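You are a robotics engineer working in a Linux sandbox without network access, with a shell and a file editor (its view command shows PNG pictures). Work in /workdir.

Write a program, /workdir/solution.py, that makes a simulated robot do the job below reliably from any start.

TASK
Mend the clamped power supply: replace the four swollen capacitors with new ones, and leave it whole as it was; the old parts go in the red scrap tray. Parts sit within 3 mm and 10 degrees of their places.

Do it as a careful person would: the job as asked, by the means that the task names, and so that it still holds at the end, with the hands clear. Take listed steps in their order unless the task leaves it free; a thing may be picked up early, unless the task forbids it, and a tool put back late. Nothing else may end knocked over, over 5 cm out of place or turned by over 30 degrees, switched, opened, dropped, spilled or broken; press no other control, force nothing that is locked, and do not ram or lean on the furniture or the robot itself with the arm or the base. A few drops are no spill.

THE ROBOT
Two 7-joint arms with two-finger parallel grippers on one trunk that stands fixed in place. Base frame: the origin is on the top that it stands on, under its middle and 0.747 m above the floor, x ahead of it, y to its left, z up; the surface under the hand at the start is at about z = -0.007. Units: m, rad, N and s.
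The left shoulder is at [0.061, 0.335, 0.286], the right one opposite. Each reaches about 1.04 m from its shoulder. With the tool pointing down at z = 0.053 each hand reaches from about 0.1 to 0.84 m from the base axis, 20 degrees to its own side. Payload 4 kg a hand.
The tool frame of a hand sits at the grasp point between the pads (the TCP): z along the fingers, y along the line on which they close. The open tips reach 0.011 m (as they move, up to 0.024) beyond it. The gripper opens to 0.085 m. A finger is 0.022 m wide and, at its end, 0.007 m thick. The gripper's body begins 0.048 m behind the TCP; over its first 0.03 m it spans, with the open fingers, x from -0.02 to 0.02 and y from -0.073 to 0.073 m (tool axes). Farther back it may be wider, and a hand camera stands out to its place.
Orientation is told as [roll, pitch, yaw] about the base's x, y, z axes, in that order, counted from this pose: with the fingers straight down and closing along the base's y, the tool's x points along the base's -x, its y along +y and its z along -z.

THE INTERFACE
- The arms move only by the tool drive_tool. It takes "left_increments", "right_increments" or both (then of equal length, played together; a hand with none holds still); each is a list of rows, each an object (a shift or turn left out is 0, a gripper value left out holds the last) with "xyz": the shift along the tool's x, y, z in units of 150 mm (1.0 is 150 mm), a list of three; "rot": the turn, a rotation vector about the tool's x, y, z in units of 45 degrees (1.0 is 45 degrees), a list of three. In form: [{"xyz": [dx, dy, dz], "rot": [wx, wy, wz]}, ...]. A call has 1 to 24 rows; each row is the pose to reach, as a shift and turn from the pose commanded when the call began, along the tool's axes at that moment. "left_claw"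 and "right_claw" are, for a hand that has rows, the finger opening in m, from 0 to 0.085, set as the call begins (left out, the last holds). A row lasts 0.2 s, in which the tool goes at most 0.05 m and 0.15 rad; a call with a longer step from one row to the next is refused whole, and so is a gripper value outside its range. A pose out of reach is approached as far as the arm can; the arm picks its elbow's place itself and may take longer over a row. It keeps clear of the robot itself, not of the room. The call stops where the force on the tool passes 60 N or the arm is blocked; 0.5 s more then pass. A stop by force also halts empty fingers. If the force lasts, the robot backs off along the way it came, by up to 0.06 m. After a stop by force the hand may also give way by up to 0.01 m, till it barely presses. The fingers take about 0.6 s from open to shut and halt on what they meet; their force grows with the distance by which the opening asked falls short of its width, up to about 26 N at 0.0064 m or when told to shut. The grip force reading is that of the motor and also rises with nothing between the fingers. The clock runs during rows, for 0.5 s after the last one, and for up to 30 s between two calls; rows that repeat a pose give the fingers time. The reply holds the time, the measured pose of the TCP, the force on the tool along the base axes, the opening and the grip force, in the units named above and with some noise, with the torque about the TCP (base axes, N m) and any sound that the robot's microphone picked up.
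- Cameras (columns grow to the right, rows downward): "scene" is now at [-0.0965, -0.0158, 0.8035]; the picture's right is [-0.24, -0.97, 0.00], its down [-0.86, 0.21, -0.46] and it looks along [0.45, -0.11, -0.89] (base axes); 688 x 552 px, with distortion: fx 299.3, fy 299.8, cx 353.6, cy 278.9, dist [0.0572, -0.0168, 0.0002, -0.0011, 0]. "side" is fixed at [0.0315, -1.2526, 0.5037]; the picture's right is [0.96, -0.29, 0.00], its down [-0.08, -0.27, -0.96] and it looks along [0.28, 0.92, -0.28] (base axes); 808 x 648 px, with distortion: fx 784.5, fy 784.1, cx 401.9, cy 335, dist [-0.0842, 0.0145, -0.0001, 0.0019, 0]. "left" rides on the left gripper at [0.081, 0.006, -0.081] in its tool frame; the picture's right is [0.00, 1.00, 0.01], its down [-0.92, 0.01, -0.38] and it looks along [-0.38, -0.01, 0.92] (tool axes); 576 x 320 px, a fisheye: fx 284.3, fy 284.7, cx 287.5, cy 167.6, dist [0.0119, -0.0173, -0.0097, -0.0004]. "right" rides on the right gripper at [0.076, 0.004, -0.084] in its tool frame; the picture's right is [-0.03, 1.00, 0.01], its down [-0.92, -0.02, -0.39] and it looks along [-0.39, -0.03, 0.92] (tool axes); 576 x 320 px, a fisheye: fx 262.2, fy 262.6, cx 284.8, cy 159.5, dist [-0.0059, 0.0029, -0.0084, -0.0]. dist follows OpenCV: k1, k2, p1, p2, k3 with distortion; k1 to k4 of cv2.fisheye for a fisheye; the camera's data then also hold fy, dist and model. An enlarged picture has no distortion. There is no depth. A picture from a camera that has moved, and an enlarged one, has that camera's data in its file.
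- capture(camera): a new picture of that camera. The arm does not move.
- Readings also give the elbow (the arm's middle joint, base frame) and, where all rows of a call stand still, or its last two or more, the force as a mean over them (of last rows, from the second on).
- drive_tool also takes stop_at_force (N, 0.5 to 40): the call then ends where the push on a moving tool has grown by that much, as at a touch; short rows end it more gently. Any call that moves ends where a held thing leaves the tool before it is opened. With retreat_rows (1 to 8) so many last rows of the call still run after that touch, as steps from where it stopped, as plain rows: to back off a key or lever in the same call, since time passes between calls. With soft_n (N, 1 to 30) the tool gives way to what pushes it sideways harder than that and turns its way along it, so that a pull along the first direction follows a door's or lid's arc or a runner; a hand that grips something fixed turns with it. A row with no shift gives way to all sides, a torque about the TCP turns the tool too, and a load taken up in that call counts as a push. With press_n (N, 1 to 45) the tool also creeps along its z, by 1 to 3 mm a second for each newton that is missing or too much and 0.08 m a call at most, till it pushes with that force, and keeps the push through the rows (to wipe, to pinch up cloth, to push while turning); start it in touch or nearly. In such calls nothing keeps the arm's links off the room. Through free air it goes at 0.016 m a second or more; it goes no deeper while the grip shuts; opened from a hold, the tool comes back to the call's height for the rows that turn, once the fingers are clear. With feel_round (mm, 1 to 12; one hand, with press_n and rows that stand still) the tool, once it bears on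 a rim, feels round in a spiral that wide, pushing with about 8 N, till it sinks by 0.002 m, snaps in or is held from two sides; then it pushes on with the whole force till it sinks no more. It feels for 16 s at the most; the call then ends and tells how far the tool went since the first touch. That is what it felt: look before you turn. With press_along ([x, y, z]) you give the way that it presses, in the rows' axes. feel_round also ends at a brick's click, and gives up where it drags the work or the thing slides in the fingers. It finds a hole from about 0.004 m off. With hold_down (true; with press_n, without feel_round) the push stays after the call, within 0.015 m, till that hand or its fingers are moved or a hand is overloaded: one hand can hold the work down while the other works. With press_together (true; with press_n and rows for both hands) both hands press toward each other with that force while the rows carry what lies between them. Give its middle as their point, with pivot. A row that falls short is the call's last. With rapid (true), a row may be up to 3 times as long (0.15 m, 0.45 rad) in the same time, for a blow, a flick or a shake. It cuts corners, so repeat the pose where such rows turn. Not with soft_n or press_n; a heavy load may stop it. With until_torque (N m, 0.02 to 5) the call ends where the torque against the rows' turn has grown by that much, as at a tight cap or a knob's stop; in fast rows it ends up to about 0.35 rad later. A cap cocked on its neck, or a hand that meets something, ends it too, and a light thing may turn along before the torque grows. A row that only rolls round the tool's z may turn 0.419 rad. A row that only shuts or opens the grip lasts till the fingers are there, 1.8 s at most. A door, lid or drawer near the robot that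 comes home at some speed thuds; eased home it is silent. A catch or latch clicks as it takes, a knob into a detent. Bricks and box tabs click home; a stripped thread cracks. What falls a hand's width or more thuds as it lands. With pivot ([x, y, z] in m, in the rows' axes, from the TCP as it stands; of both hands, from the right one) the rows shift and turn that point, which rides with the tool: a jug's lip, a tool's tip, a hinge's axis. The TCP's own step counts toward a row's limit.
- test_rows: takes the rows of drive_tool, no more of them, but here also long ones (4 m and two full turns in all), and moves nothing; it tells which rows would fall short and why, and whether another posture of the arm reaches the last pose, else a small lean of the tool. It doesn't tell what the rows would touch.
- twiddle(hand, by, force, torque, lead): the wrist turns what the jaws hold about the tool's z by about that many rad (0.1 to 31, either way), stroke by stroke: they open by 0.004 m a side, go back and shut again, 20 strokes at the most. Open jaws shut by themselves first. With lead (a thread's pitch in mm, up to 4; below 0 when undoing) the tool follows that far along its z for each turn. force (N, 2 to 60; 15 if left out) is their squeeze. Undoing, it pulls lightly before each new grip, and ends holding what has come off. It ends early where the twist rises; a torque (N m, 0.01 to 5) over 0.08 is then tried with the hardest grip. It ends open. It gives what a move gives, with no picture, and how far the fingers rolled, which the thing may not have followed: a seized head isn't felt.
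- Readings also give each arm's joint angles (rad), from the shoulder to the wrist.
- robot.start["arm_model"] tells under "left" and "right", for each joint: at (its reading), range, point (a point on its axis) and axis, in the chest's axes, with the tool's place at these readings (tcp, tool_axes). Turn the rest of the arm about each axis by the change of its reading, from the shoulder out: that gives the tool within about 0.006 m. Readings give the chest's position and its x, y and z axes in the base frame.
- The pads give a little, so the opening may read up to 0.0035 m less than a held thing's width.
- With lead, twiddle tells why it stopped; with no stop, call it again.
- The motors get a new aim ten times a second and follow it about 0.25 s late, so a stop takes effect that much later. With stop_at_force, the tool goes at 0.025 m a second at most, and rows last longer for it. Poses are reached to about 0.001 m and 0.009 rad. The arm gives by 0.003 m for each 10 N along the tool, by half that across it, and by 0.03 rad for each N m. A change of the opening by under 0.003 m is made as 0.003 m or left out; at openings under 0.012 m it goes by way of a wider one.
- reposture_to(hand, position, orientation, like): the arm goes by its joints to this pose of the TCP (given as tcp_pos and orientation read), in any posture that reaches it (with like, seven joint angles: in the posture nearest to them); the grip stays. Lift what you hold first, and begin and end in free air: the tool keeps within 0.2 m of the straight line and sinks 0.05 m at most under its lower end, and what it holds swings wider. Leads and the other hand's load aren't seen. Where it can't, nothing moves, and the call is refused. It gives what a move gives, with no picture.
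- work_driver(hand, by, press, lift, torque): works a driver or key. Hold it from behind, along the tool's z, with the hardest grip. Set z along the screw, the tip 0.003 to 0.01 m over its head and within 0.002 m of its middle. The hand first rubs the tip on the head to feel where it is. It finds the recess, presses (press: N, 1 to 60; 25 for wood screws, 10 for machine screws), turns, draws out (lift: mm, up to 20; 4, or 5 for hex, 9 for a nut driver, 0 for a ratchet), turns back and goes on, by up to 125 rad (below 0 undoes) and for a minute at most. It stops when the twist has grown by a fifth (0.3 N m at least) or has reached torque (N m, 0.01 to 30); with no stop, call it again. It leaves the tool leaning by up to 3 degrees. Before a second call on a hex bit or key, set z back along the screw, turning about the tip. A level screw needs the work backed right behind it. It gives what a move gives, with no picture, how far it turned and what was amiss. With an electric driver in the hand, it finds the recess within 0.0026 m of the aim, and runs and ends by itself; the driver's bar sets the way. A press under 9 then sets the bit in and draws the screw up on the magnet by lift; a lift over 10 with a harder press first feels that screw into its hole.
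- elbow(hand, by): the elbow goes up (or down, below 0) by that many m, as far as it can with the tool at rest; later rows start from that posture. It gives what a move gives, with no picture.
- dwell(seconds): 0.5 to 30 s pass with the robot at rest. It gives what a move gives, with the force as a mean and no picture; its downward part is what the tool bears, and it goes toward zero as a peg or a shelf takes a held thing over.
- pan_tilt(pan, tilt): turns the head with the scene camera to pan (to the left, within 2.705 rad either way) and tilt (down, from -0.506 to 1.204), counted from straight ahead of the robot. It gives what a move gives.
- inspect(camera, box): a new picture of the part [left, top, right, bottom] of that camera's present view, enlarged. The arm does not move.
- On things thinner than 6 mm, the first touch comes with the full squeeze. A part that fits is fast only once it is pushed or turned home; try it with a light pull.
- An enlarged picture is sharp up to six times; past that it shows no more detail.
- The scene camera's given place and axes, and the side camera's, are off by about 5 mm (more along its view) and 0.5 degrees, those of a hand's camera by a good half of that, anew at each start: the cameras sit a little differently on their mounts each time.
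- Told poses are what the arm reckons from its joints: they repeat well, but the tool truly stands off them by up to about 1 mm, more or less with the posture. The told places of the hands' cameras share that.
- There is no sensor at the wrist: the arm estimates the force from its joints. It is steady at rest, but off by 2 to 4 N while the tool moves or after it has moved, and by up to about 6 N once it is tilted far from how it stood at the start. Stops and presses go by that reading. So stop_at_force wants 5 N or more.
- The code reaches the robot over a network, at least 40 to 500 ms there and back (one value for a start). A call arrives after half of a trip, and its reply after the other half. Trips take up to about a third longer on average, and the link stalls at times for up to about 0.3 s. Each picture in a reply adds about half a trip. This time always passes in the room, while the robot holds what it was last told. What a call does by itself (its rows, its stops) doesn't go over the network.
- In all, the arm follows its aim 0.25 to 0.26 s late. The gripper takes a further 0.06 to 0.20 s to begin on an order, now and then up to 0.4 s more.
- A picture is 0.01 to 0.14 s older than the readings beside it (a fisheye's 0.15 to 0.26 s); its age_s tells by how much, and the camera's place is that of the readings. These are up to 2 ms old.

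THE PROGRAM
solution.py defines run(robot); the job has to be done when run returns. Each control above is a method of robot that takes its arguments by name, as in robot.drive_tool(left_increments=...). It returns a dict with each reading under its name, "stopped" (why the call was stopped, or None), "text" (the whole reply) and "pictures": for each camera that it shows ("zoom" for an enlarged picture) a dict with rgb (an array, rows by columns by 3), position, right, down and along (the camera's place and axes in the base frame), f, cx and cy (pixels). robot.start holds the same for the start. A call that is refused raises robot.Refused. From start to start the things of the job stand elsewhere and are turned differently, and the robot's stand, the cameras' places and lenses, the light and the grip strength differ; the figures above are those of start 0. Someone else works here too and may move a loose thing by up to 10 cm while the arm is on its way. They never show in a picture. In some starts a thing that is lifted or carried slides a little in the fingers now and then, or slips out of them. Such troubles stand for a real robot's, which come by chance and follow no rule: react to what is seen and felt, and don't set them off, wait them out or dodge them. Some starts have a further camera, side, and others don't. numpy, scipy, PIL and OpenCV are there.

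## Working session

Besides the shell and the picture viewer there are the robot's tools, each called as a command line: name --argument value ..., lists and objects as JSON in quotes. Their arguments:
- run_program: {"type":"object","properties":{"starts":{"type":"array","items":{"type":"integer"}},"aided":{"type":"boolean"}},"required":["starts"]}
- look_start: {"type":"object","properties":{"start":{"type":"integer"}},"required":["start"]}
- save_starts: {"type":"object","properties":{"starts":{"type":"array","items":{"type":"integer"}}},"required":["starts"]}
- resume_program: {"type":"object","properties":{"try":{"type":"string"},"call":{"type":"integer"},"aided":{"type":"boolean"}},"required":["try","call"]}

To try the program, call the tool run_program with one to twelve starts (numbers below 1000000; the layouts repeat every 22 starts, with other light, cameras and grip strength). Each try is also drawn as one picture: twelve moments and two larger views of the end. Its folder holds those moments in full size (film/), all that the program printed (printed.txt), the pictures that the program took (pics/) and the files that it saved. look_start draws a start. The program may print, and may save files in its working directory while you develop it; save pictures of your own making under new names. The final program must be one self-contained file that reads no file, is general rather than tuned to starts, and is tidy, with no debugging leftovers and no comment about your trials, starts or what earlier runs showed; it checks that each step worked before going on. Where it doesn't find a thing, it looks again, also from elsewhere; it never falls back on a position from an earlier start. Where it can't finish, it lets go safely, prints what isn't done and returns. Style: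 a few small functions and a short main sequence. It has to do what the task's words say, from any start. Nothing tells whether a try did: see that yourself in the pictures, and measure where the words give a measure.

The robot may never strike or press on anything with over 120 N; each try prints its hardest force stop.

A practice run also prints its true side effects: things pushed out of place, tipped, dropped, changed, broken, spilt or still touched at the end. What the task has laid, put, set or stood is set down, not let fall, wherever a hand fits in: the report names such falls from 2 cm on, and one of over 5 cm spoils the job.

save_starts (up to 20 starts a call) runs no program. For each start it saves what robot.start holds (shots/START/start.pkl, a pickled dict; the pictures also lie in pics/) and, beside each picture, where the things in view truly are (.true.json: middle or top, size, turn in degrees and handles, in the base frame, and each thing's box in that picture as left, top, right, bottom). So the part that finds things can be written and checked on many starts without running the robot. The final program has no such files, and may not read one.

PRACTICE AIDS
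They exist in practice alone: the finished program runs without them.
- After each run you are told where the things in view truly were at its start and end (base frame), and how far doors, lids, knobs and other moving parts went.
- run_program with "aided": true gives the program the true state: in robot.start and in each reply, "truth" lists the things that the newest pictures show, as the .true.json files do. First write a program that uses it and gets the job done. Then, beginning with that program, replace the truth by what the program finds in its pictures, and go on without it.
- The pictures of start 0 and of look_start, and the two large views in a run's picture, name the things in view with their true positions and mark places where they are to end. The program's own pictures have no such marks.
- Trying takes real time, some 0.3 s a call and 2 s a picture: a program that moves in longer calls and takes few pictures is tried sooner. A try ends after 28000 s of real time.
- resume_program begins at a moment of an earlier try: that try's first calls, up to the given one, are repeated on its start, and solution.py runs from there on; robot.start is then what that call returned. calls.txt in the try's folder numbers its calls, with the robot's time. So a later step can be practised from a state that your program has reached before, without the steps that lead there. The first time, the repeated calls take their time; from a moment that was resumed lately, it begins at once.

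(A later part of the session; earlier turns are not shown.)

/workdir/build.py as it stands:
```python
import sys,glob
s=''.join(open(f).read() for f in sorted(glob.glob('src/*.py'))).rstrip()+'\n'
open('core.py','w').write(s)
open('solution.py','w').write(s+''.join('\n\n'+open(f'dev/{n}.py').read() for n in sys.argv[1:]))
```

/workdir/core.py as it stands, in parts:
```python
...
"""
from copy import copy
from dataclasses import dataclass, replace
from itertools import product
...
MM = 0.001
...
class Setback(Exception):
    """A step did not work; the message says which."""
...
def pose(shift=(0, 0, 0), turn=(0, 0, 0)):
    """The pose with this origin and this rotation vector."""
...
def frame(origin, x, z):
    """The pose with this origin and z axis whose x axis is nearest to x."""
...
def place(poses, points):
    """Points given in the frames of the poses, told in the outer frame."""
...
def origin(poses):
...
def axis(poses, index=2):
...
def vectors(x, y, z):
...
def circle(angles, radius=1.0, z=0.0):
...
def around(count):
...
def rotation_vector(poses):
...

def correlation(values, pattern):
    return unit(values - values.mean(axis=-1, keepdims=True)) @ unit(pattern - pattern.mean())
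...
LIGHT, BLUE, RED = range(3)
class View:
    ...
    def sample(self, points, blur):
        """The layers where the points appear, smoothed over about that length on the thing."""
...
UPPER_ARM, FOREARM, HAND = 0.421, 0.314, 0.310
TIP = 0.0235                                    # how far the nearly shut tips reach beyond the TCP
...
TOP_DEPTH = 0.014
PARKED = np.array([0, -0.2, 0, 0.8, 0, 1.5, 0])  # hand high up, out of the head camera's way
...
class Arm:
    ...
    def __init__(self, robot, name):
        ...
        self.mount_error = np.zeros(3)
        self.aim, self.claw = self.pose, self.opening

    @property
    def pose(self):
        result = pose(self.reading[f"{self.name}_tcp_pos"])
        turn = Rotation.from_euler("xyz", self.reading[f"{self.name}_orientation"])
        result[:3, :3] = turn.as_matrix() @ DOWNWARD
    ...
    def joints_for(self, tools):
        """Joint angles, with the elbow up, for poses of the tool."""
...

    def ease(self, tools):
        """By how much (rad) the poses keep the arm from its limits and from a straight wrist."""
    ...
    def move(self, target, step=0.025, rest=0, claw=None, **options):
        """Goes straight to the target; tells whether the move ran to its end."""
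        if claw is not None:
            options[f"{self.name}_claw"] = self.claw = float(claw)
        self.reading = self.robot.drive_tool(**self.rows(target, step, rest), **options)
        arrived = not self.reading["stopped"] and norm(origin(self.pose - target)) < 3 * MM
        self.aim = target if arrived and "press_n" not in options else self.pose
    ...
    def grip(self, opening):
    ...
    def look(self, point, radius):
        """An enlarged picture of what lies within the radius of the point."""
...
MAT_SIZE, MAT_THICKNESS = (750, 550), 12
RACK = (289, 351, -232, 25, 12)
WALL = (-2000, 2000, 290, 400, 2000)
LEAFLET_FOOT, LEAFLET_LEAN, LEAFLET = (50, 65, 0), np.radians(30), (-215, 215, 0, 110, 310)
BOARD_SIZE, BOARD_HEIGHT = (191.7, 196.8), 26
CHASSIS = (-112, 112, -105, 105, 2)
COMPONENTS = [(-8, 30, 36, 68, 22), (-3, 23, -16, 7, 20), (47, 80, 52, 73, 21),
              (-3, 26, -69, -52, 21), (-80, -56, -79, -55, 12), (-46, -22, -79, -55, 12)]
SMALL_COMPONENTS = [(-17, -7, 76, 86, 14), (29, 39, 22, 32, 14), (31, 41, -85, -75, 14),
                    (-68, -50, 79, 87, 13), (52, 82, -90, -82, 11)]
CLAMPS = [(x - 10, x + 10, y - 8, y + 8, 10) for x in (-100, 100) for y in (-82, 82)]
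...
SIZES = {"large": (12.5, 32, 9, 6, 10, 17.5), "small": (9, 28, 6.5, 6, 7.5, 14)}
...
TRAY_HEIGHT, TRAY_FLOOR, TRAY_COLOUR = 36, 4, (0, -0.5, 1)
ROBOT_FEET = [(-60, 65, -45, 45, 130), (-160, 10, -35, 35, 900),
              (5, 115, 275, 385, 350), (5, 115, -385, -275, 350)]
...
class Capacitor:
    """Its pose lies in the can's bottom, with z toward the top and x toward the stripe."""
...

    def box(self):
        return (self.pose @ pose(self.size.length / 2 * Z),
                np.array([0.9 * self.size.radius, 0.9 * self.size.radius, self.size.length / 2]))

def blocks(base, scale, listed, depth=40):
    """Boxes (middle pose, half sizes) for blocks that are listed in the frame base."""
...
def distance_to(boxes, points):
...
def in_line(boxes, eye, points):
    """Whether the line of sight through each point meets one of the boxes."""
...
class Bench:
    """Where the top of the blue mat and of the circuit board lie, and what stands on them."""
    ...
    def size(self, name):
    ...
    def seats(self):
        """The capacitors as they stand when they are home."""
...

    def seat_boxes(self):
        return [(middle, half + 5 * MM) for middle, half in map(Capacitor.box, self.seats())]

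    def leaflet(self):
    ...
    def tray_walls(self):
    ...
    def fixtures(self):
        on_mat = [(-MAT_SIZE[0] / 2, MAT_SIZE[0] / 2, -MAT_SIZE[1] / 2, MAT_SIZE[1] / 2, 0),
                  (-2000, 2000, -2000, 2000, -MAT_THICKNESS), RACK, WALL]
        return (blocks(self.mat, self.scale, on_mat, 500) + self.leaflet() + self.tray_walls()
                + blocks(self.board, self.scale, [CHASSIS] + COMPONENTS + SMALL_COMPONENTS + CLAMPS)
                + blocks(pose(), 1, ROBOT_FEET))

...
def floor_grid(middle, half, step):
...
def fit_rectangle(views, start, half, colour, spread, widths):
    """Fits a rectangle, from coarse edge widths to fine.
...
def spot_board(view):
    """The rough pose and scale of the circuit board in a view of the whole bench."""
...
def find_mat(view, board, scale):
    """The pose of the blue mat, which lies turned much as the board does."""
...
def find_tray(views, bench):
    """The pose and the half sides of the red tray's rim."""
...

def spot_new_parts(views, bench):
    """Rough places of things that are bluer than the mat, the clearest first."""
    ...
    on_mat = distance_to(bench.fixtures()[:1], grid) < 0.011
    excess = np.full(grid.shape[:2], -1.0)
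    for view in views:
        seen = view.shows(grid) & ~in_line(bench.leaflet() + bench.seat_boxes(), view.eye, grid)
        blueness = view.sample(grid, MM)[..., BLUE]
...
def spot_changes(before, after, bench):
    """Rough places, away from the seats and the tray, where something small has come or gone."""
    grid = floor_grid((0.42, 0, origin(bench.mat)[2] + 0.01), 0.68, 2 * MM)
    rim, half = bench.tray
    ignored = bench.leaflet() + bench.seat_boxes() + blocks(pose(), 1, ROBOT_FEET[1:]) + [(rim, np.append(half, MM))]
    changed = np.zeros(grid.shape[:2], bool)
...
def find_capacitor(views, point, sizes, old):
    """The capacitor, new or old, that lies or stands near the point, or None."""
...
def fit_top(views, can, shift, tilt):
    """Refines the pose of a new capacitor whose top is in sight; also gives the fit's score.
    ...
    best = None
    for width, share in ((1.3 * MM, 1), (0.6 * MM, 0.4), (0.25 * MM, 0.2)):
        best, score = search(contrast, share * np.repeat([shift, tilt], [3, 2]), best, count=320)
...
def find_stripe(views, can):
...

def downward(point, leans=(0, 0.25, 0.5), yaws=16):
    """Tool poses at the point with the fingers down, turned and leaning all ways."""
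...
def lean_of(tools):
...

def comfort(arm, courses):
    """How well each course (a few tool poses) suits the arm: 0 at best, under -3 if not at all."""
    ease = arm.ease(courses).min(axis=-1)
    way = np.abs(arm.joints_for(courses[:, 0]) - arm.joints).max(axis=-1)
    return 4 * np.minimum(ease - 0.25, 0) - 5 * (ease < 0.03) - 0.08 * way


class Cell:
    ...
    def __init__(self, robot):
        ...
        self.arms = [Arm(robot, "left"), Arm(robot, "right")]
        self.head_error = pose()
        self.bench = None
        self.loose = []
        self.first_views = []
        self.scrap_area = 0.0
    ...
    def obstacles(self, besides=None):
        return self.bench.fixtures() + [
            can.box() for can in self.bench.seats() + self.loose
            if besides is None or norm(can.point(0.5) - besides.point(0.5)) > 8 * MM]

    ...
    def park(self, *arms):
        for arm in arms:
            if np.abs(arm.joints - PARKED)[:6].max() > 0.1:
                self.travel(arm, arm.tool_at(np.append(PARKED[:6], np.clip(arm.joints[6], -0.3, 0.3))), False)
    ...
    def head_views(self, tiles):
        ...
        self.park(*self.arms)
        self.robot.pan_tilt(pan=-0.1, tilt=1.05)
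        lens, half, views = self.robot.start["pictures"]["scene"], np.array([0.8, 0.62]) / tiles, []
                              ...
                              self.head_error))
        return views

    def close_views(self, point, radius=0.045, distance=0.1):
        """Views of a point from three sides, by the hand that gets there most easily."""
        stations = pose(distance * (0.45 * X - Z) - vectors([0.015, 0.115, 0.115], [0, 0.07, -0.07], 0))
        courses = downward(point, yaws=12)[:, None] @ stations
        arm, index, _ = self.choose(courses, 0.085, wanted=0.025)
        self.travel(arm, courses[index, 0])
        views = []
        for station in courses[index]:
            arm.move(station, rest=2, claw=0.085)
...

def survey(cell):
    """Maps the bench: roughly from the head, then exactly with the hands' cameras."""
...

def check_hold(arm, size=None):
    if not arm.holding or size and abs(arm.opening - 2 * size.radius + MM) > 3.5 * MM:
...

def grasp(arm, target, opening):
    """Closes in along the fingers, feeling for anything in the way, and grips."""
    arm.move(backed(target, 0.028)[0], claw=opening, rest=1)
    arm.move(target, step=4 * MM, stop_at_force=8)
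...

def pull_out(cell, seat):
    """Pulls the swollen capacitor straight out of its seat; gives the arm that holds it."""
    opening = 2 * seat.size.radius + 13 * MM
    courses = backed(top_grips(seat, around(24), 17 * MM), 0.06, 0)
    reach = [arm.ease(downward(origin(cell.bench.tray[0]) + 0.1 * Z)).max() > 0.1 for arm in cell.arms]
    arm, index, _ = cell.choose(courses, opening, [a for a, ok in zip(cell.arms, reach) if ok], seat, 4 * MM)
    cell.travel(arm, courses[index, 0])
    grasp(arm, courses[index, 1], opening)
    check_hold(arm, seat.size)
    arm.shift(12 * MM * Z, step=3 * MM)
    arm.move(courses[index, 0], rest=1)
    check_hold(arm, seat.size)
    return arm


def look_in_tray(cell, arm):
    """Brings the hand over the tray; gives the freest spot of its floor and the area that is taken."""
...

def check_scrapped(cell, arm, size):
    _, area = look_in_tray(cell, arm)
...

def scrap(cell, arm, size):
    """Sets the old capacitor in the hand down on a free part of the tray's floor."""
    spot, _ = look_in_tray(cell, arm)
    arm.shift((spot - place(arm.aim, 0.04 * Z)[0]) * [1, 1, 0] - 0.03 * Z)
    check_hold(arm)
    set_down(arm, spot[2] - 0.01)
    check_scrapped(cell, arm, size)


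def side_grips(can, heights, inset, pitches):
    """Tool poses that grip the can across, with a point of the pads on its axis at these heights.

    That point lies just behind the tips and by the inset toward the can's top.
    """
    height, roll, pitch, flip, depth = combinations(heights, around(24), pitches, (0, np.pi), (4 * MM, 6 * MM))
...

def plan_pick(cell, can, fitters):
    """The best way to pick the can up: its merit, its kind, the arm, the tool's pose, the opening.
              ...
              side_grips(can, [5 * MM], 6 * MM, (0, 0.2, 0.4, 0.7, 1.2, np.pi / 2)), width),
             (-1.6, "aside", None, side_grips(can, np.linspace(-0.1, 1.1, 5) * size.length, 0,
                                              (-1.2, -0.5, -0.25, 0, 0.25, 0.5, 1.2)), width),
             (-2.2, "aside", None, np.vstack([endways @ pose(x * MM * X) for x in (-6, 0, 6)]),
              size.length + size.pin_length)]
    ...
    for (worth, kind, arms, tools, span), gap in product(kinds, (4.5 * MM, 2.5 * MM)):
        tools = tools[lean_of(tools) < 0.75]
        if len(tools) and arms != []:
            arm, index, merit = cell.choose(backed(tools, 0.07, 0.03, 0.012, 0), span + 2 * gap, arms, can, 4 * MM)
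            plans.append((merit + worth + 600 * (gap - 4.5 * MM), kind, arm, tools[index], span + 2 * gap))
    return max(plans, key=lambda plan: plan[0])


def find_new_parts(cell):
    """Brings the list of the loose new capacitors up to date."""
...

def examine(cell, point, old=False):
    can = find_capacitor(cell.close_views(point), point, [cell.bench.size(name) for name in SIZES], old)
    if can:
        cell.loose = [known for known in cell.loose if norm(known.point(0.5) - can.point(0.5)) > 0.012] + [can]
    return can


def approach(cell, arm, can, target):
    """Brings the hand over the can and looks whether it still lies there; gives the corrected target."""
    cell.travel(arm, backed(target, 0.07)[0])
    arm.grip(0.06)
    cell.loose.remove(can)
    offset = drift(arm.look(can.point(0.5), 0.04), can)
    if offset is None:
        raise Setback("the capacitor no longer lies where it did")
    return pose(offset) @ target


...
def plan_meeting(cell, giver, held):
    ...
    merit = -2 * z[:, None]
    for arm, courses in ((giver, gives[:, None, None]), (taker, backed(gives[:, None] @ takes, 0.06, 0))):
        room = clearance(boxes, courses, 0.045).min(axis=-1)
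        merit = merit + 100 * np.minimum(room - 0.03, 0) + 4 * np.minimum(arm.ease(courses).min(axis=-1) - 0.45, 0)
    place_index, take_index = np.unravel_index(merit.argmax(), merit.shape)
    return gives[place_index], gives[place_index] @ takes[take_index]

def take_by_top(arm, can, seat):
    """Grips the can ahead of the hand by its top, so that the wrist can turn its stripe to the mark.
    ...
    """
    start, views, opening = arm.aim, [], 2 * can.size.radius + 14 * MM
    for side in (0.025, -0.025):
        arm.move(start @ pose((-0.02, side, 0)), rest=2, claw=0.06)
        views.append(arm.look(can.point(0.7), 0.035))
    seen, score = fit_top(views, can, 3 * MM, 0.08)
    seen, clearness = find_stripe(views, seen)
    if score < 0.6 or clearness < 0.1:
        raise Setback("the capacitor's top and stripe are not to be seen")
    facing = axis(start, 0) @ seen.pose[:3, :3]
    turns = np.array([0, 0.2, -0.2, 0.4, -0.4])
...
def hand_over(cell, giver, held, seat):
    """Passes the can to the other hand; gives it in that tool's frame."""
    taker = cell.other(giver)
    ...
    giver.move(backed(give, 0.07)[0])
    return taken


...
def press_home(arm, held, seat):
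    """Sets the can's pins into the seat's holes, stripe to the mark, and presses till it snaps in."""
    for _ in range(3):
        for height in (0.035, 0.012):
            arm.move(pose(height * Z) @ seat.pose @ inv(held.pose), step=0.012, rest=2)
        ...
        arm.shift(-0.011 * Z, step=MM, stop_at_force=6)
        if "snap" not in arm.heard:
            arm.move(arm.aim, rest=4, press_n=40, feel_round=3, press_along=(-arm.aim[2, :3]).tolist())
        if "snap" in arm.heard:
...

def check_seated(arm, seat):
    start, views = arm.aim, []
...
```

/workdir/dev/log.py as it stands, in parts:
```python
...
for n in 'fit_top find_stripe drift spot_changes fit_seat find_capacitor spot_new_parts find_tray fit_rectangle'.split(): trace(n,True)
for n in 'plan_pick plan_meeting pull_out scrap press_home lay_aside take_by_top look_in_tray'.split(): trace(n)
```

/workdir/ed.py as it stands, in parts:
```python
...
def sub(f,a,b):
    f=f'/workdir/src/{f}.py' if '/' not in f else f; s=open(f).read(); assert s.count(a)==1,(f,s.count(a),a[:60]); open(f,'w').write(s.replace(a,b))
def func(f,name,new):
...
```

```bash
cd /workdir && cp -r src src_v1 && cat > /tmp/e.py <<'E'
import sys; sys.path.insert(0,'/workdir')
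from ed import *
func('a_base','correlation','')
sub('b_arm','''    def ease(self, tools):''','''    def elbow_for(self, tools):
        bearing, lift = np.moveaxis(self.joints_for(tools)[..., :2], -1, 0)
        return self.shoulder + UPPER_ARM * circle(bearing, np.sin(lift), np.cos(lift))

    def ease(self, tools):''')
sub('c_bench','WALL = (-2000, 2000, 290, 400, 2000)','WALLS = [(-2000, 2000, 295, 900, 2000), (-1200, -600, -2000, 2000, 2000)]')
sub('c_bench','(-215, 215, 0, 110, 310)','(-222, 222, 0, 110, 318)')
sub('c_bench','''    def seat_boxes(self):
        return [(middle, half + 5 * MM) for middle, half in map(Capacitor.box, self.seats())]
''','''    def walls(self):
        return blocks(self.mat, self.scale, WALLS)
''')
sub('c_bench','''-MAT_THICKNESS), RACK, WALL]
        return (blocks(self.mat, self.scale, on_mat, 500) + self.leaflet() + self.tray_walls()
                + blocks(self.board, self.scale, [CHASSIS] + COMPONENTS + SMALL_COMPONENTS + CLAMPS)
                + blocks(pose(), 1, ROBOT_FEET))''','''-MAT_THICKNESS), RACK]
        on_board = [CHASSIS] + COMPONENTS + SMALL_COMPONENTS + CLAMPS
        return (blocks(self.mat, self.scale, on_mat, 500) + blocks(self.board, self.scale, on_board)
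                + self.leaflet() + self.tray_walls() + self.walls() + blocks(pose(), 1, ROBOT_FEET))''')
sub('c_bench','''    def box(self):
        return (self.pose @ pose(self.size.length / 2 * Z),
                np.array([0.9 * self.size.radius, 0.9 * self.size.radius, self.size.length / 2]))''','''    def box(self, margin=0.0):
        half = np.array([0.9 * self.size.radius, 0.9 * self.size.radius, self.size.length / 2])
        return self.pose @ pose(half * Z), half + margin

    def is_at(self, point, within=0.016):
        return norm((self.point(0.5) - point)[:2]) < within''')
sub('c_bench','def spot_new_parts(views, bench):','def spot_new_parts(views, bench, seated):')
sub('c_bench','''    excess = np.full(grid.shape[:2], -1.0)
''','''    ignored = bench.leaflet() + [can.box(5 * MM) for can in seated]
    excess = np.full(grid.shape[:2], -1.0)
''')
sub('c_bench','~in_line(bench.leaflet() + bench.seat_boxes(), view.eye, grid)','~in_line(ignored, view.eye, grid)')
sub('c_bench','"""Rough places, away from the seats and the tray, where','"""Rough places outside the tray where')
sub('c_bench','bench.leaflet() + bench.seat_boxes() + blocks(pose()','bench.leaflet() + blocks(pose()')
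sub('d_parts','(0.25 * MM, 0.2)):','(0.22 * MM * len(views), 0.2)):')

sub('e_cell','''def comfort(arm, courses):
    """How well each course (a few tool poses) suits the arm: 0 at best, under -3 if not at all."""
    ease = arm.ease(courses).min(axis=-1)
    way = np.abs(arm.joints_for(courses[:, 0]) - arm.joints).max(axis=-1)
    return 4 * np.minimum(ease - 0.25, 0) - 5 * (ease < 0.03) - 0.08 * way
''','''def shortfall(margins, wanted):
    """0 where all margins are as wide as wanted, -1 where the least is nil, far less beyond that."""
    least = margins.min(axis=-1)
    return np.minimum(least / wanted - 1, 0) - 2 * (least < 0)
''')
sub('e_cell','''        self.loose = []
''','''        self.seated, self.loose, self.missed_grips = [], [], []
''')
sub('e_cell','''        return self.bench.fixtures() + [
            can.box() for can in self.bench.seats() + self.loose
            if besides is None or norm(can.point(0.5) - besides.point(0.5)) > 8 * MM]''','''        cans = self.seated + self.loose
        return self.bench.fixtures() + [can.box() for can in cans if can is not besides]''')
func('e_cell','choose','''
    def comfort(self, arm, courses, ease=0.22):
        """How well each course (a few tool poses) suits the arm's joints and elbow."""
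        walls = self.bench.walls()
        elbow_room = distance_to(walls, arm.elbow_for(courses))
        needed = min(distance_to(walls, arm.shoulder), 0.11)
        return 1.3 * shortfall(arm.ease(courses) - 0.03, ease) + shortfall(elbow_room - needed, 0.03)

    def choose(self, courses, opening, arms=None, besides=None, wanted=0.015, bonus=0.0):
        """The best arm and course (by its index) for room, reach and an upright hand; its merit."""
        room = clearance(self.obstacles(besides), courses, opening)
        merits = bonus + 2 * shortfall(room, wanted) - lean_of(courses[:, 0]) + [
            self.comfort(arm, courses) - 0.08 * np.abs(arm.joints_for(courses[:, 0]) - arm.joints).max(axis=-1)
            for arm in arms or self.arms]
        hand, index = np.unravel_index(merits.argmax(), merits.shape)
        return (arms or self.arms)[hand], index, merits.max()
''')
sub('e_cell','''        self.head_error = pose()
''','''        self.head_error, self.gazes = pose(), deque(GAZES)
''')
sub('e_cell','self.robot.pan_tilt(pan=-0.1, tilt=1.05)','self.robot.pan_tilt(**self.gazes[0])')
sub('e_cell','''def downward(''','''GAZES = [{"pan": -0.1, "tilt": 1.05}, {"pan": 0.25, "tilt": 0.95}, {"pan": -0.45, "tilt": 0.95}]
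HOPELESS = -3.5                                 # the merit below which a course can't be followed


def downward(''')
sub('a_base','from copy import copy\n','from collections import deque\nfrom copy import copy\n')
sub('e_cell','''        arm, index, _ = self.choose(courses, 0.085, wanted=0.025)
''','''        arm, index, merit = self.choose(courses, 0.085, wanted=0.025)
        if merit < HOPELESS:
            raise Setback("neither hand gets there to look")
''')
func('e_cell','survey','') if 0 else None
s=open('src/e_cell.py').read(); s=s[:s.index('def survey(')]+'''def measure_board(cell):
    """The circuit board's pose and the scale of the things, from close by."""
    bench = cell.bench
    views = cell.close_views(origin(bench.board), 0.16, 0.19)
    board, factor, contrast = fit_rectangle(
        views, bench.board, np.multiply(BOARD_SIZE, bench.scale * MM / 2), -2 * Y,
        (0.01, 0.01, 0.01, 0.02, 0.03), (8 * MM, 2.5 * MM, 0.8 * MM))
    if contrast < 0.35:
        raise Setback("the circuit board can't be measured")
    return board, bench.scale * factor


def measure_mat(cell):
    """The mat's pose, from close views of the wooden rack that is fixed on it."""
    bench, (x0, x1, y0, y1, top) = cell.bench, np.multiply(RACK, cell.bench.scale * MM)
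    rack = pose(((x0 + x1) / 2, (y0 + y1) / 2, top))
    seen, _, contrast = fit_rectangle(
        cell.close_views(origin(bench.mat @ rack), 0.16, 0.17), bench.mat @ rack,
        ((x1 - x0) / 2, (y1 - y0) / 2), (1, -1, 0), (0.006, 0.006, 0, 0.015, 0), (5 * MM, 2 * MM, MM))
    if contrast < 0.35:
        raise Setback("the wooden rack can't be measured")
    return seen @ inv(rack)


def survey(cell):
    """Maps the bench: roughly from the head, then exactly with the hands' cameras."""
    overview, = cell.head_views(1)
    board, scale = spot_board(overview)
    cell.bench = bench = Bench(find_mat(overview, board, scale), board, scale)
    bench.tray, cell.seated = find_tray([overview], bench), bench.seats()
    for arm in reversed(cell.arms):
        calibrate_camera(cell, arm)
    board, bench.scale = measure_board(cell)
    seen, _, _ = fit_rectangle([overview], board, np.multiply(BOARD_SIZE, bench.scale * MM / 2), -2 * Y,
                               (0.01, 0.01, 0, 0.02, 0), (10 * MM, 4 * MM, 1.5 * MM))
    bench.board = board @ pose(BOARD_EDGE * MM * Z)
    bench.mat = bench.board @ inv(seen) @ find_mat(overview, seen, bench.scale)
    bench.mat, cell.seated = measure_mat(cell), bench.seats()
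    bench.tray = find_tray(cell.close_views(origin(bench.tray[0]), 0.16, 0.17), bench)
    cell.head_error = board @ inv(seen) @ cell.head_error
    cell.first_views = cell.head_views(2)


'''
open('src/e_cell.py','w').write(s)
sub('c_bench','BOARD_SIZE, BOARD_HEIGHT = (191.7, 196.8), 26','BOARD_SIZE, BOARD_HEIGHT, BOARD_EDGE = (191.7, 196.8), 26, 1.5')

func('f_work','grasp','''
def grasp(arm, target, opening, size=None):
    """Closes in along the fingers, feeling for anything in the way, and grips."""
    arm.move(backed(target, 0.028)[0], claw=opening, rest=1)
    arm.move(target, step=4 * MM, stop_at_force=8)
    try:
        if norm(origin(arm.pose - target)) > 3 * MM:
            raise Setback("something is in the fingers' way")
        arm.grip(0)
        check_hold(arm, size)
    except Setback:
        arm.grip(opening)
        arm.move(backed(target, 0.03)[0])
        raise


def draw_out(arm, distance):
    """Draws what the hand holds back along the fingers, twisting it to and fro if it sticks."""
    for _ in range(5):
        start = arm.aim
        if arm.move(backed(start, 0.012)[0], step=3 * MM, rest=1) or not arm.holding:
            break
        for twist in (0.25, -0.25, 0.25, -0.25, 0.25, -0.25, 0):
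            arm.move(frame(origin(arm.pose), axis(start, 0), axis(start)) @ pose(-2 * MM * Z, twist * Z))
    arm.move(backed(arm.aim, distance - 0.012)[0], step=0.015, rest=1)
    check_hold(arm)
''')
func('f_work','pull_out','''
def pull_out(cell, seat):
    """Pulls the swollen capacitor straight out of its seat; gives the arm that holds it."""
    opening = 2 * seat.size.radius + 13 * MM
    courses = backed(top_grips(seat, around(24), 17 * MM), 0.06, 0)
    arm, index, _ = cell.choose(courses, opening, tray_arms(cell), seat, 4 * MM, novelty(cell, courses[:, 1]))
    cell.travel(arm, courses[index, 0])
    cell.missed_grips.append(courses[index, 1])
    grasp(arm, courses[index, 1], opening, seat.size)
    try:
        draw_out(arm, 0.06)
    finally:
        if arm.holding or "pop" in arm.sounds:
            cell.seated.remove(seat)
    return arm
''')
sub('f_work','def pull_out(','''def novelty(cell, tools):
    """Below zero for grips that are like those which have failed."""
    marks = np.array([TIP * Z, 0.02 * Y + TIP * Z, -0.02 * Z])
    return -1.5 * sum(np.exp(-(norm(place(tools - missed, marks), axis=-1).mean(axis=-1) / 0.008) ** 2)
                      for missed in cell.missed_grips)


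def tray_arms(cell):
    tools = pose(origin(cell.bench.tray[0]) + 0.03 * Z) @ LAYING
    return [arm for arm in cell.arms if cell.choose(tools[:, None], 0.03, [arm])[2] > -2]


def pull_out(''')
sub('f_work','def check_hold(','''# Tool poses in which a can that is held by its top is so aslant that it lies down at the origin.
LAYING = downward((0, 0, 0), [0], 24) @ pose((0.024, 0, 0), 0.7 * Y) @ pose(-0.037 * Z)
ATTEMPTS = 6


def check_hold(''')
func('f_work','look_in_tray','''
def look_at_tray(cell, arm):
    """Brings the hand up to the tray, wherever that stands now, and gives a view of it."""
    for _ in range(4):
        rim, half = cell.bench.tray
        tools = pose(origin(rim) + 0.02 * Z) @ LAYING
        courses = np.stack([tools @ pose((-0.08, 0, -0.11)), tools], axis=1)
        cell.travel(arm, courses[cell.choose(courses, arm.opening, [arm])[1], 0])
        arm.move(arm.aim)
        view = arm.look(origin(rim), 0.16)
        seen, _, contrast = fit_rectangle([view], rim, half, TRAY_COLOUR, (0.02, 0.02, 0, 0.15, 0),
                                          (20 * MM, 7 * MM, 2 * MM))
        if contrast > 0.5 and norm(origin(seen - rim)) < 0.025:
            cell.bench.tray = seen, half
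            return view
        cell.bench.tray = find_tray(cell.head_views(1), cell.bench)
    raise Setback("the scrap tray is not to be found")


def look_in_tray(cell, arm):
    """Spots just over the tray's floor, the free room round each, and the area that is taken."""
    view = look_at_tray(cell, arm)
    rim, half = cell.bench.tray
    floor = place(rim, floor_grid((TRAY_FLOOR + 10 - TRAY_HEIGHT) * MM * Z, half[0], MM))
    inside = distance_to([(rim, np.append(half, 1))], floor) < -7 * MM
    redness = view.sample(floor, MM)[..., RED]
    free = inside & (redness > 0.65 * np.percentile(redness[inside], 60))
    room = cv2.distanceTransform(np.uint8(free), cv2.DIST_L2, 5) * MM
    return floor[free][::7], room[free][::7], np.sum(inside & ~free) * MM ** 2
''')
func('f_work','check_scrapped','''
def tray_has_more(cell, arm, size):
    """Whether the tray holds a capacitor more than it did."""
    *_, area = look_in_tray(cell, arm)
    more = area > cell.scrap_area + 1.5 * size.radius ** 2
    cell.scrap_area = area if more else cell.scrap_area
    return more
''')
func('f_work','scrap','''
def scrap(cell, arm, size):
    """Lays the old capacitor in the hand down on a free part of the tray's floor."""
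    spots, room, _ = look_in_tray(cell, arm)
    tools = pose(spots) @ LAYING[np.argmax(axis(LAYING) @ axis(arm.aim))]
    _, index, _ = cell.choose(tools[:, None], arm.opening + 12 * MM, [arm], wanted=5 * MM,
                              bonus=200 * np.minimum(room, 0.03))
    check_hold(arm)
    arm.move(pose(0.05 * Z) @ tools[index])
    check_hold(arm)
    set_down(arm, spots[index, 2] - 0.01)
    if not tray_has_more(cell, arm, size):
        raise Setback("the old capacitor is not in the tray")
''')
sub('f_work','(-1.6, "aside"','(-1.1, "aside"')
sub('f_work','(-2.2, "aside"','(-1.8, "aside"')
sub('f_work','''            arm, index, merit = cell.choose(backed(tools, 0.07, 0.03, 0.012, 0), span + 2 * gap, arms, can, 4 * MM)
''','''            arm, index, merit = cell.choose(backed(tools, 0.07, 0.03, 0.012, 0), span + 2 * gap,
                                            arms, can, 4 * MM, novelty(cell, tools))
''')
sub('f_work','600 * (gap','400 * (gap')
func('f_work','find_new_parts','''
def find_new_parts(cell, size):
    """Brings the list of the loose capacitors up to date, till it has a new one of this size."""
    def add(points):
        for point in points:
            if not any(can.is_at(point) for can in cell.loose):
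                examine(cell, point)
        return any(can.size == size and not can.old for can in cell.loose)

    points = spot_new_parts(cell.head_views(2), cell.bench, cell.seated)
    cell.loose = [can for can in cell.loose if any(map(can.is_at, points))]
    if not add(points) and not any(add(spot_new_parts(views, cell.bench, cell.seated))
                                   for views in cell.sweep()):
        raise Setback(f"no new {size.name} capacitor is to be found")
''')
func('f_work','examine','''
def examine(cell, point, old=False):
    """Looks closely for a loose capacitor at the point, and lists it if there is one."""
    try:
        views = cell.close_views(point)
    except Setback:
        return None
    can = find_capacitor(views, point, [cell.bench.size(name) for name in SIZES], old)
    if not can or any(seat.is_at(can.point(0.5), 0.01) for seat in cell.seated):
        return None
    cell.loose = [known for known in cell.loose if not known.is_at(can.point(0.5), 0.012)] + [can]
    return can
''')
sub('e_cell','''        return views


def calibrate_camera''','''        return views

    def sweep(self):
        """Views from above of one part of the bench after the other, for what the head can't see."""
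        for x, y in product((0.15, 0.4, -0.1, -0.35), (0, -0.26)):
            with suppress(Setback):
                yield self.close_views(place(self.bench.mat, vectors(x, y, 0))[0], 0.2, 0.22)


def calibrate_camera''')
sub('a_base','from copy import copy\n','from contextlib import suppress\nfrom copy import copy\n')
func('f_work','lift','')
sub('f_work','''    return pose(offset) @ target
''','''    cell.missed_grips.append(target)
    return pose(offset) @ target
''')
func('f_work','pick_up','''
def pick_up_stray(cell, size):
    """Finds an old capacitor that has got out of the hand and picks it up; gives the arm."""
    points = spot_changes(cell.first_views, cell.head_views(2), cell.bench)
    can = next((can for point in points if (can := examine(cell, point, True)) and can.size == size), None)
    if not can:
        raise Setback("the old capacitor that got away is not to be found")
    _, _, arm, target, opening = plan_pick(cell, can, cell.arms, tray_arms(cell))
    grasp(arm, approach(cell, arm, can, target), opening)
    draw_out(arm, 0.09)
    return arm


def pick_up_new(cell, seat):
    """Gets a new capacitor for the seat into a hand, by its top; gives the arm and the can as held."""
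    uprights = backed(top_grips(seat, around(12), TOP_DEPTH), 0, 0.06)
    fitters = [arm for arm in cell.arms if np.median(cell.comfort(arm, uprights)) > -0.8]
    find_new_parts(cell, seat.size)
    cans = [can for can in cell.loose if can.size == seat.size and not can.old]
    for _ in range(4):
        _, kind, arm, target, opening, can = max(
            ((*plan_pick(cell, can, fitters, cell.arms), can) for can in cans), key=lambda plan: plan[0])
        target = approach(cell, arm, can, target)
        if kind == "top":
            held = take_by_top(arm, can, seat)
        else:
            grasp(arm, target, opening, can.size if kind == "foot" else None)
            held = replace(can, pose=inv(cell.missed_grips[-1]) @ can.pose)
        draw_out(arm, 0.09)
        cell.missed_grips.pop()
        if kind != "aside":
            return (arm, held) if kind == "top" else hand_over(cell, arm, held, seat)
        cans = [examine(cell, lay_aside(cell, arm))]
        if not cans[0] or cans[0].size != seat.size:
            break
    raise Setback("the new capacitor can't be taken by its foot")
''')
sub('f_work','def plan_pick(cell, can, fitters):','def plan_pick(cell, can, fitters, pickers):')
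sub('f_work','''(-1.1, "aside", None,''','''(-1.1, "aside", pickers,''')
sub('f_work','''(-1.8, "aside", None,''','''(-1.8, "aside", pickers,''')
sub('f_work','''        tools = tools[lean_of(tools) < 0.75]
        if len(tools) and arms != []:''','''        tools, arms = tools[lean_of(tools) < 0.75], [arm for arm in arms if arm in pickers]
        if len(tools) and arms:''')
sub('f_work','''        room = clearance(boxes, courses, 0.045).min(axis=-1)
        merit = merit + 100 * np.minimum(room - 0.03, 0) + 4 * np.minimum(arm.ease(courses).min(axis=-1) - 0.45, 0)
''','''        merit = merit + 3 * shortfall(clearance(boxes, courses, 0.045), 0.03) + cell.comfort(arm, courses, 0.4)
''')
sub('f_work','((giver, gives[:, None, None]),','((giver, backed(gives[:, None], 0.07, 0)),')
sub('f_work','def take_by_top(','''def look_at_top(arm, can):
    """The new can ahead of the hand as views from two sides show it, with its stripe."""
    start, views = arm.aim, []
    for side in (0.025, -0.025):
        arm.move(start @ pose((-0.02, side, 0)), rest=2, claw=0.06)
        views.append(arm.look(can.point(0.7), 0.035))
    seen, score = fit_top(views, can, 3 * MM, 0.08)
    seen, clearness = find_stripe(views, seen)
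    if score < 0.55 or clearness < 0.1:
        raise Setback("the capacitor's top and stripe are not to be seen")
    return seen


def take_by_top(''')
sub('f_work','''    start, views, opening = arm.aim, [], 2 * can.size.radius + 14 * MM
    for side in (0.025, -0.025):
        arm.move(start @ pose((-0.02, side, 0)), rest=2, claw=0.06)
        views.append(arm.look(can.point(0.7), 0.035))
    seen, score = fit_top(views, can, 3 * MM, 0.08)
    seen, clearness = find_stripe(views, seen)
    if score < 0.6 or clearness < 0.1:
        raise Setback("the capacitor's top and stripe are not to be seen")
    facing = axis(start, 0) @''','''    seen, opening = look_at_top(arm, can), 2 * can.size.radius + 14 * MM
    facing = axis(arm.aim, 0) @''')
sub('f_work','''    grasp(arm, target, opening)
    check_hold(arm, can.size)
    return replace(seen''','''    grasp(arm, target, opening, can.size)
    return replace(seen''')
sub('f_work','"""Passes the can to the other hand; gives it in that tool\'s frame."""','"""Passes the can to the other hand; gives that arm and the can in its tool\'s frame."""')
sub('f_work','    return taken\n','    return taker, taken\n')
sub('f_work','''    for _ in range(3):
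        for height in''','''    for force in PRESS_FORCES:
        for height in''')
sub('f_work','press_n=40','press_n=force')
sub('f_work','ATTEMPTS = 6','PRESS_FORCES = (14, 20, 26, 34)\nATTEMPTS = 6')
s=open('src/f_work.py').read().replace('arm.heard','arm.sounds'); s=s[:s.index('def check_seated(')]+'''# ---------------------------------------------------------------- the job

def remove_old(cell, seat):
    if seat in cell.seated:
        scrap(cell, pull_out(cell, seat), seat.size)
    elif not tray_has_more(cell, (tray_arms(cell) or cell.arms)[0], seat.size):
        scrap(cell, pick_up_stray(cell, seat.size), seat.size)


def fit_new(cell, seat):
    arm, held = pick_up_new(cell, seat)
    for _ in range(3):
        seen = measure_seat(cell, arm, held, seat)
        press_home(arm, held, seen)
        can = look_at_top(arm, seen)
        error = inv(seen.pose) @ can.pose
        if norm(origin(error)) < 3 * MM and norm(rotation_vector(error)) < np.radians(10):
            cell.seated.append(seat)
            return
        held = take_by_top(arm, can, seat)
        draw_out(arm, 0.06)
    raise Setback("the new capacitor doesn't sit as it should")


def let_go(cell):
    """Draws the hands back from the work, lays down on the mat what they hold, and parks them."""
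    for arm in sorted(cell.arms, key=lambda arm: arm.holding):
        with suppress(Setback):
            if not arm.parked:
                arm.move(backed(arm.aim, 0.04)[0])
            if arm.holding:
                lay_aside(cell, arm)
            cell.park(arm)


def attempt(task, step, cell, *arguments):
    """Tries a step several times; tells whether it is done, and prints it if it is not."""
    for _ in range(ATTEMPTS):
        try:
            step(cell, *arguments)
            return True
        except (Setback, cell.robot.Refused) as setback:
            reason = setback
        let_go(cell)
        cell.gazes.rotate(not cell.first_views)
    print(f"Not done: {task} ({reason}), and all that comes after it.")
    return False


def run(robot):
    cell = Cell(robot)
    if attempt("finding the power supply and the tray", survey, cell):
        for (task, step), seat in product((("scrapping a swollen", remove_old), ("fitting a new", fit_new)),
                                          cell.seated):
            if not attempt(f"{task} {seat.size.name} capacitor", step, cell, seat):
                return
        let_go(cell)
'''
open('src/f_work.py','w').write(s)
sub('b_arm','''    @property
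    def heard(self):
        return str(self.reading.get("heard"))
''','''    @property
    def parked(self):
        return np.abs(self.joints - PARKED)[:6].max() < 0.1
''')
sub('b_arm','''        self.aim, self.claw = self.pose, self.opening
''','''        self.aim, self.claw = self.pose, self.opening
        self.sounds = ""                        # what was heard since the fingers last moved
''')
sub('b_arm','''self.claw = float(claw)
''','''self.claw = float(claw)
            self.sounds = ""
''')
sub('b_arm','''        arrived = not''','''        self.sounds += self.reading.get("heard", "")
        arrived = not''')
sub('e_cell','if np.abs(arm.joints - PARKED)[:6].max() > 0.1:','if not arm.parked:')
E
python /tmp/e.py && cat > dev/mech.py <<'E'
_run=run
_si=Setback.__init__
Setback.__init__=lambda s,*a:(_si(s,*a),log('SETBACK',*a))[0]
_survey=survey
def survey(c):
    _survey(c); keep('bench',bench=c.bench,head=c.head_error); log('BENCH',brief(list(vars(c.bench).values())))
def run(robot):
    robot=Spy(robot); SPY.append(robot); keep('truth',truth=robot.start.get('truth'))
    try: _run(robot); log('END')
    except Exception: log(traceback.format_exc())
E
sed -i "s/take_by_top look_in_tray'/take_by_top tray_has_more measure_mat'/" dev/log.py; python build.py log mech && python -m pyflakes core.py 2>&1 | head; python -c "import core; print(core.LAYING[12].round(3))"; python --version
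```

```text
python3.13: No module named pyflakes
[[ 0.765  0.     0.644  0.   ]
 [ 0.    -1.     0.     0.   ]
 [ 0.644  0.    -0.765  0.028]
 [ 0.     0.     0.     1.   ]]
Python 3.13.15
```

```bash
cd /workdir && python build.py log mech && python -c "import core; print('ok')" && grep -c "def " core.py && grep -n "def run\|def attempt\|def draw_out\|def measure_mat\|def sweep" core.py
cat > lint.py <<'E'
import ast,builtins,re
s=open('core.py').read(); t=ast.parse(s)
defined={n.id for n in ast.walk(t) if isinstance(n,ast.Name) and not isinstance(n.ctx,ast.Load)}|{n.name for n in ast.walk(t) if isinstance(n,(ast.FunctionDef,ast.ClassDef,ast.ExceptHandler)) and n.name}|{a.arg for a in ast.walk(t) if isinstance(a,ast.arg)}|{(a.asname or a.name) for a in ast.walk(t) if isinstance(a,ast.alias)}
used={n.id for n in ast.walk(t) if isinstance(n,ast.Name) and isinstance(n.ctx,ast.Load)}; attrs={n.attr for n in ast.walk(t) if isinstance(n,ast.Attribute)}
print('undefined',used-defined-set(dir(builtins))); print('unused',defined-used-attrs-{'_','run','__init__'}); print('lines',s.count('\n'),'long',sum(len(l)>100 for l in s.splitlines()))
E
python lint.py
```

```text
ok
127
837:    def sweep(self):
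869:def measure_mat(cell):
933:def draw_out(arm, distance):
1305:def attempt(task, step, cell, *arguments):
1319:def run(robot):
undefined set()
unused set()
lines 1326 long 47
```

run_program --starts '[23,26,31,35,38,24]' --aided true

```text
start 23: the program ran to its end; ended at 707 s after 387 calls; force stops 0; side effects: none; picture: runs/019_start23/film.png
truly, at the start (base frame, m): new capacitor middle [0.187, 0.089, 0.022], turned 176.0 degrees; new capacitor middle [0.137, -0.134, 0.011], turned 47.0 degrees; new capacitor middle [0.171, 0.0, 0.012], turned -180.0 degrees; new capacitor middle [0.174, -0.157, 0.012], turned -131.0 degrees; swollen capacitor middle [0.466, 0.003, 0.049], turned 176.0 degrees; swollen capacitor middle [0.462, -0.053, 0.049], turned 176.0 degrees; swollen capacitor middle [0.365, 0.049, 0.047], turned 176.0 degrees; swollen capacitor middle [0.361, -0.001, 0.047], turned 176.0 degrees; red scrap tray top [0.754, -0.053, 0.014], turned -44.0 degrees; capacitor leaflet middle [0.499, -0.306, 0.139], turned -180.0 degrees; clamped power supply middle [0.421, -0.006, 0.033], turned 176.0 degrees; blue job board middle [0.548, -0.148, 0.01], turned -180.0 degrees
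truly, at the end (base frame, m): new capacitor middle [0.466, 0.003, 0.048], turned 176.0 degrees; new capacitor middle [0.462, -0.053, 0.048], turned 176.0 degrees; new capacitor middle [0.361, -0.002, 0.046], turned 176.0 degrees; new capacitor middle [0.365, 0.049, 0.046], turned 176.0 degrees; swollen capacitor middle [0.714, -0.049, 0.027], turned -138.0 degrees; swollen capacitor middle [0.747, -0.03, 0.026], turned -142.0 degrees; swollen capacitor middle [0.753, -0.078, 0.023], turned 15.0 degrees; swollen capacitor middle [0.786, -0.039, 0.023], turned -162.0 degrees; red scrap tray top [0.754, -0.053, 0.014], turned -44.0 degrees

start 26: the program ran to its end; ended at 778 s after 413 calls; force stops 0; side effects: none; picture: runs/019_start26/film.png
truly, at the start (base frame, m): new capacitor middle [0.431, -0.14, 0.018], turned -22.0 degrees; new capacitor middle [0.152, -0.184, 0.018], turned 175.0 degrees; new capacitor middle [0.353, -0.418, 0.002], turned -104.0 degrees; new capacitor middle [0.253, -0.027, 0.015], turned 43.0 degrees; swollen capacitor middle [0.28, -0.118, 0.046], turned -94.0 degrees; swollen capacitor middle [0.337, -0.122, 0.046], turned -94.0 degrees; swollen capacitor middle [0.232, -0.221, 0.043], turned -94.0 degrees; swollen capacitor middle [0.284, -0.224, 0.043], turned -94.0 degrees; red scrap tray top [0.341, 0.174, 0.01], turned 95.0 degrees; capacitor leaflet middle [0.58, -0.096, 0.133], turned -94.0 degrees; blue job board middle [0.422, -0.034, 0.006], turned -94.0 degrees; red scrap tray middle [0.341, 0.174, 0.024], turned 95.0 degrees; clamped power supply middle [0.288, -0.163, 0.029], turned -94.0 degrees
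truly, at the end (base frame, m): new capacitor middle [0.337, -0.122, 0.044], turned -94.0 degrees; new capacitor middle [0.28, -0.118, 0.044], turned -94.0 degrees; new capacitor middle [0.233, -0.221, 0.042], turned -94.0 degrees; new capacitor middle [0.284, -0.225, 0.042], turned -94.0 degrees; swollen capacitor middle [0.314, 0.147, 0.022], turned -72.0 degrees; swollen capacitor middle [0.357, 0.195, 0.022], turned -41.0 degrees; swollen capacitor middle [0.307, 0.176, 0.019], turned -64.0 degrees; swollen capacitor middle [0.37, 0.152, 0.019], turned -64.0 degrees; red scrap tray top [0.341, 0.174, 0.01], turned 95.0 degrees

start 31: the program ran to its end; ended at 904 s after 448 calls; force stops 0; side effects: none; picture: runs/019_start31/film.png
truly, at the start (base frame, m): new capacitor middle [0.168, 0.14, 0.011], turned -17.0 degrees; new capacitor middle [0.239, 0.15, 0.011], turned 72.0 degrees; new capacitor middle [0.342, -0.136, 0.019], turned 155.0 degrees; new capacitor middle [0.118, 0.085, 0.007], turned -142.0 degrees; swollen capacitor middle [0.413, 0.001, 0.048], turned -177.0 degrees; swollen capacitor middle [0.416, -0.054, 0.048], turned -177.0 degrees; swollen capacitor middle [0.311, 0.033, 0.046], turned -177.0 degrees; swollen capacitor middle [0.313, -0.016, 0.046], turned -177.0 degrees; red scrap tray top [0.687, -0.022, 0.014], turned 86.0 degrees; capacitor leaflet middle [0.469, -0.278, 0.142], turned -177.0 degrees; blue job board middle [0.508, -0.123, 0.01], turned -177.0 degrees; clamped power supply middle [0.371, -0.013, 0.033], turned -177.0 degrees; red scrap tray middle [0.687, -0.022, 0.029], turned 86.0 degrees
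truly, at the end (base frame, m): new capacitor middle [0.413, 0.0, 0.046], turned -177.0 degrees; new capacitor middle [0.416, -0.053, 0.047], turned -177.0 degrees; new capacitor middle [0.311, 0.033, 0.045], turned -177.0 degrees; new capacitor middle [0.313, -0.015, 0.045], turned -177.0 degrees; swollen capacitor middle [0.663, -0.031, 0.026], turned 6.0 degrees; swollen capacitor middle [0.701, 0.006, 0.026], turned -177.0 degrees; swollen capacitor middle [0.661, 0.006, 0.023], turned -1.0 degrees; swollen capacitor middle [0.712, -0.047, 0.023], turned 0.0 degrees; red scrap tray top [0.687, -0.022, 0.014], turned 86.0 degrees

start 35: the program ran to its end; ended at 855 s after 375 calls; force stops 0; side effects: none; picture: runs/019_start35/film.png
truly, at the start (base frame, m): new capacitor middle [0.225, -0.383, 0.009], turned -101.0 degrees; new capacitor middle [0.385, -0.37, 0.009], turned 179.0 degrees; new capacitor middle [0.181, -0.151, 0.017], turned 71.0 degrees; new capacitor middle [0.308, -0.291, 0.033], turned 65.0 degrees; swollen capacitor middle [0.307, -0.091, 0.048], turned -86.0 degrees; swollen capacitor middle [0.362, -0.087, 0.048], turned -86.0 degrees; swollen capacitor middle [0.276, -0.196, 0.045], turned -86.0 degrees; swollen capacitor middle [0.326, -0.192, 0.045], turned -86.0 degrees; red scrap tray top [0.312, 0.229, 0.013], turned 99.0 degrees; capacitor leaflet middle [0.592, -0.04, 0.134], turned -90.0 degrees; blue job board middle [0.435, 0.009, 0.009], turned -90.0 degrees; clamped power supply middle [0.321, -0.133, 0.032], turned -86.0 degrees
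truly, at the end (base frame, m): new capacitor middle [0.306, -0.091, 0.046], turned -86.0 degrees; new capacitor middle [0.363, -0.087, 0.046], turned -86.0 degrees; new capacitor middle [0.325, -0.192, 0.044], turned -86.0 degrees; new capacitor middle [0.276, -0.196, 0.044], turned -86.0 degrees; swollen capacitor middle [0.268, 0.233, 0.025], turned -69.0 degrees; swollen capacitor middle [0.343, 0.218, 0.025], turned -46.0 degrees; swollen capacitor middle [0.3, 0.198, 0.021], turned -14.0 degrees; swollen capacitor middle [0.311, 0.248, 0.021], turned -43.0 degrees; red scrap tray top [0.312, 0.229, 0.013], turned 99.0 degrees

start 38: the program ran to its end; ended at 295 s after 143 calls; force stops 0; side effects: none; picture: runs/019_start38/film.png
truly, at the start (base frame, m): new capacitor middle [0.502, -0.089, 0.016], turned -68.0 degrees; new capacitor middle [0.307, -0.379, 0.011], turned -71.0 degrees; new capacitor middle [0.149, -0.226, 0.009], turned 27.0 degrees; new capacitor middle [0.205, -0.164, 0.013], turned -177.0 degrees; swollen capacitor middle [0.34, -0.076, 0.044], turned -90.0 degrees; swollen capacitor middle [0.398, -0.076, 0.044], turned -90.0 degrees; swollen capacitor middle [0.301, -0.183, 0.042], turned -90.0 degrees; swollen capacitor middle [0.352, -0.183, 0.042], turned -90.0 degrees; red scrap tray top [0.359, 0.242, 0.007], turned 94.0 degrees; clamped power supply middle [0.352, -0.121, 0.027], turned -90.0 degrees; blue job board middle [0.476, 0.02, 0.004], turned -90.0 degrees; capacitor leaflet middle [0.64, -0.029, 0.134], turned -90.0 degrees; red scrap tray middle [0.359, 0.242, 0.02], turned 94.0 degrees
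truly, at the end (base frame, m): new capacitor middle [0.502, -0.09, 0.016], turned -57.0 degrees; new capacitor middle [0.307, -0.379, 0.011], turned -71.0 degrees; new capacitor middle [0.149, -0.226, 0.009], turned 27.0 degrees; new capacitor middle [0.204, -0.164, 0.013], turned -178.0 degrees; swollen capacitor middle [0.319, 0.236, 0.02], turned -71.0 degrees; swollen capacitor middle [0.381, 0.259, 0.02], turned -32.0 degrees; swollen capacitor middle [0.301, -0.183, 0.042], turned -90.0 degrees; swollen capacitor middle [0.338, 0.267, 0.016], turned -38.0 degrees; red scrap tray top [0.359, 0.242, 0.007], turned 94.0 degrees
Not done: scrapping a swollen small capacitor (the old capacitor that got away is not to be found), and all that comes after it.

start 24: the program ran to its end; ended at 825 s after 382 calls; force stops 0; side effects: none; picture: runs/019_start24/film.png
truly, at the start (base frame, m): new capacitor middle [0.165, -0.225, 0.024], turned 24.0 degrees; new capacitor middle [0.259, 0.042, 0.024], turned 13.0 degrees; new capacitor middle [0.278, 0.114, 0.02], turned -117.0 degrees; new capacitor middle [0.147, 0.044, 0.016], turned -143.0 degrees; swollen capacitor middle [0.435, -0.01, 0.052], turned -180.0 degrees; swollen capacitor middle [0.436, -0.067, 0.052], turned -180.0 degrees; swollen capacitor middle [0.329, 0.03, 0.049], turned -180.0 degrees; swollen capacitor middle [0.329, -0.022, 0.049], turned -180.0 degrees; red scrap tray top [0.738, -0.05, 0.016], turned -113.0 degrees; capacitor leaflet middle [0.481, -0.308, 0.134], turned -180.0 degrees; blue job board middle [0.53, -0.145, 0.011], turned -180.0 degrees; clamped power supply middle [0.391, -0.022, 0.035], turned -180.0 degrees; red scrap tray middle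 [0.738, -0.05, 0.03], turned -113.0 degrees
truly, at the end (base frame, m): new capacitor middle [0.436, -0.067, 0.05], turned -180.0 degrees; new capacitor middle [0.435, -0.009, 0.05], turned -180.0 degrees; new capacitor middle [0.329, -0.022, 0.048], turned -180.0 degrees; new capacitor middle [0.329, 0.029, 0.048], turned -180.0 degrees; swollen capacitor middle [0.797, -0.049, 0.028], turned -142.0 degrees; swollen capacitor middle [0.728, -0.026, 0.028], turned -171.0 degrees; swollen capacitor middle [0.738, -0.082, 0.025], turned 19.0 degrees; swollen capacitor middle [0.699, -0.069, 0.025], turned -166.0 degrees; red scrap tray top [0.738, -0.05, 0.016], turned -113.0 degrees
```

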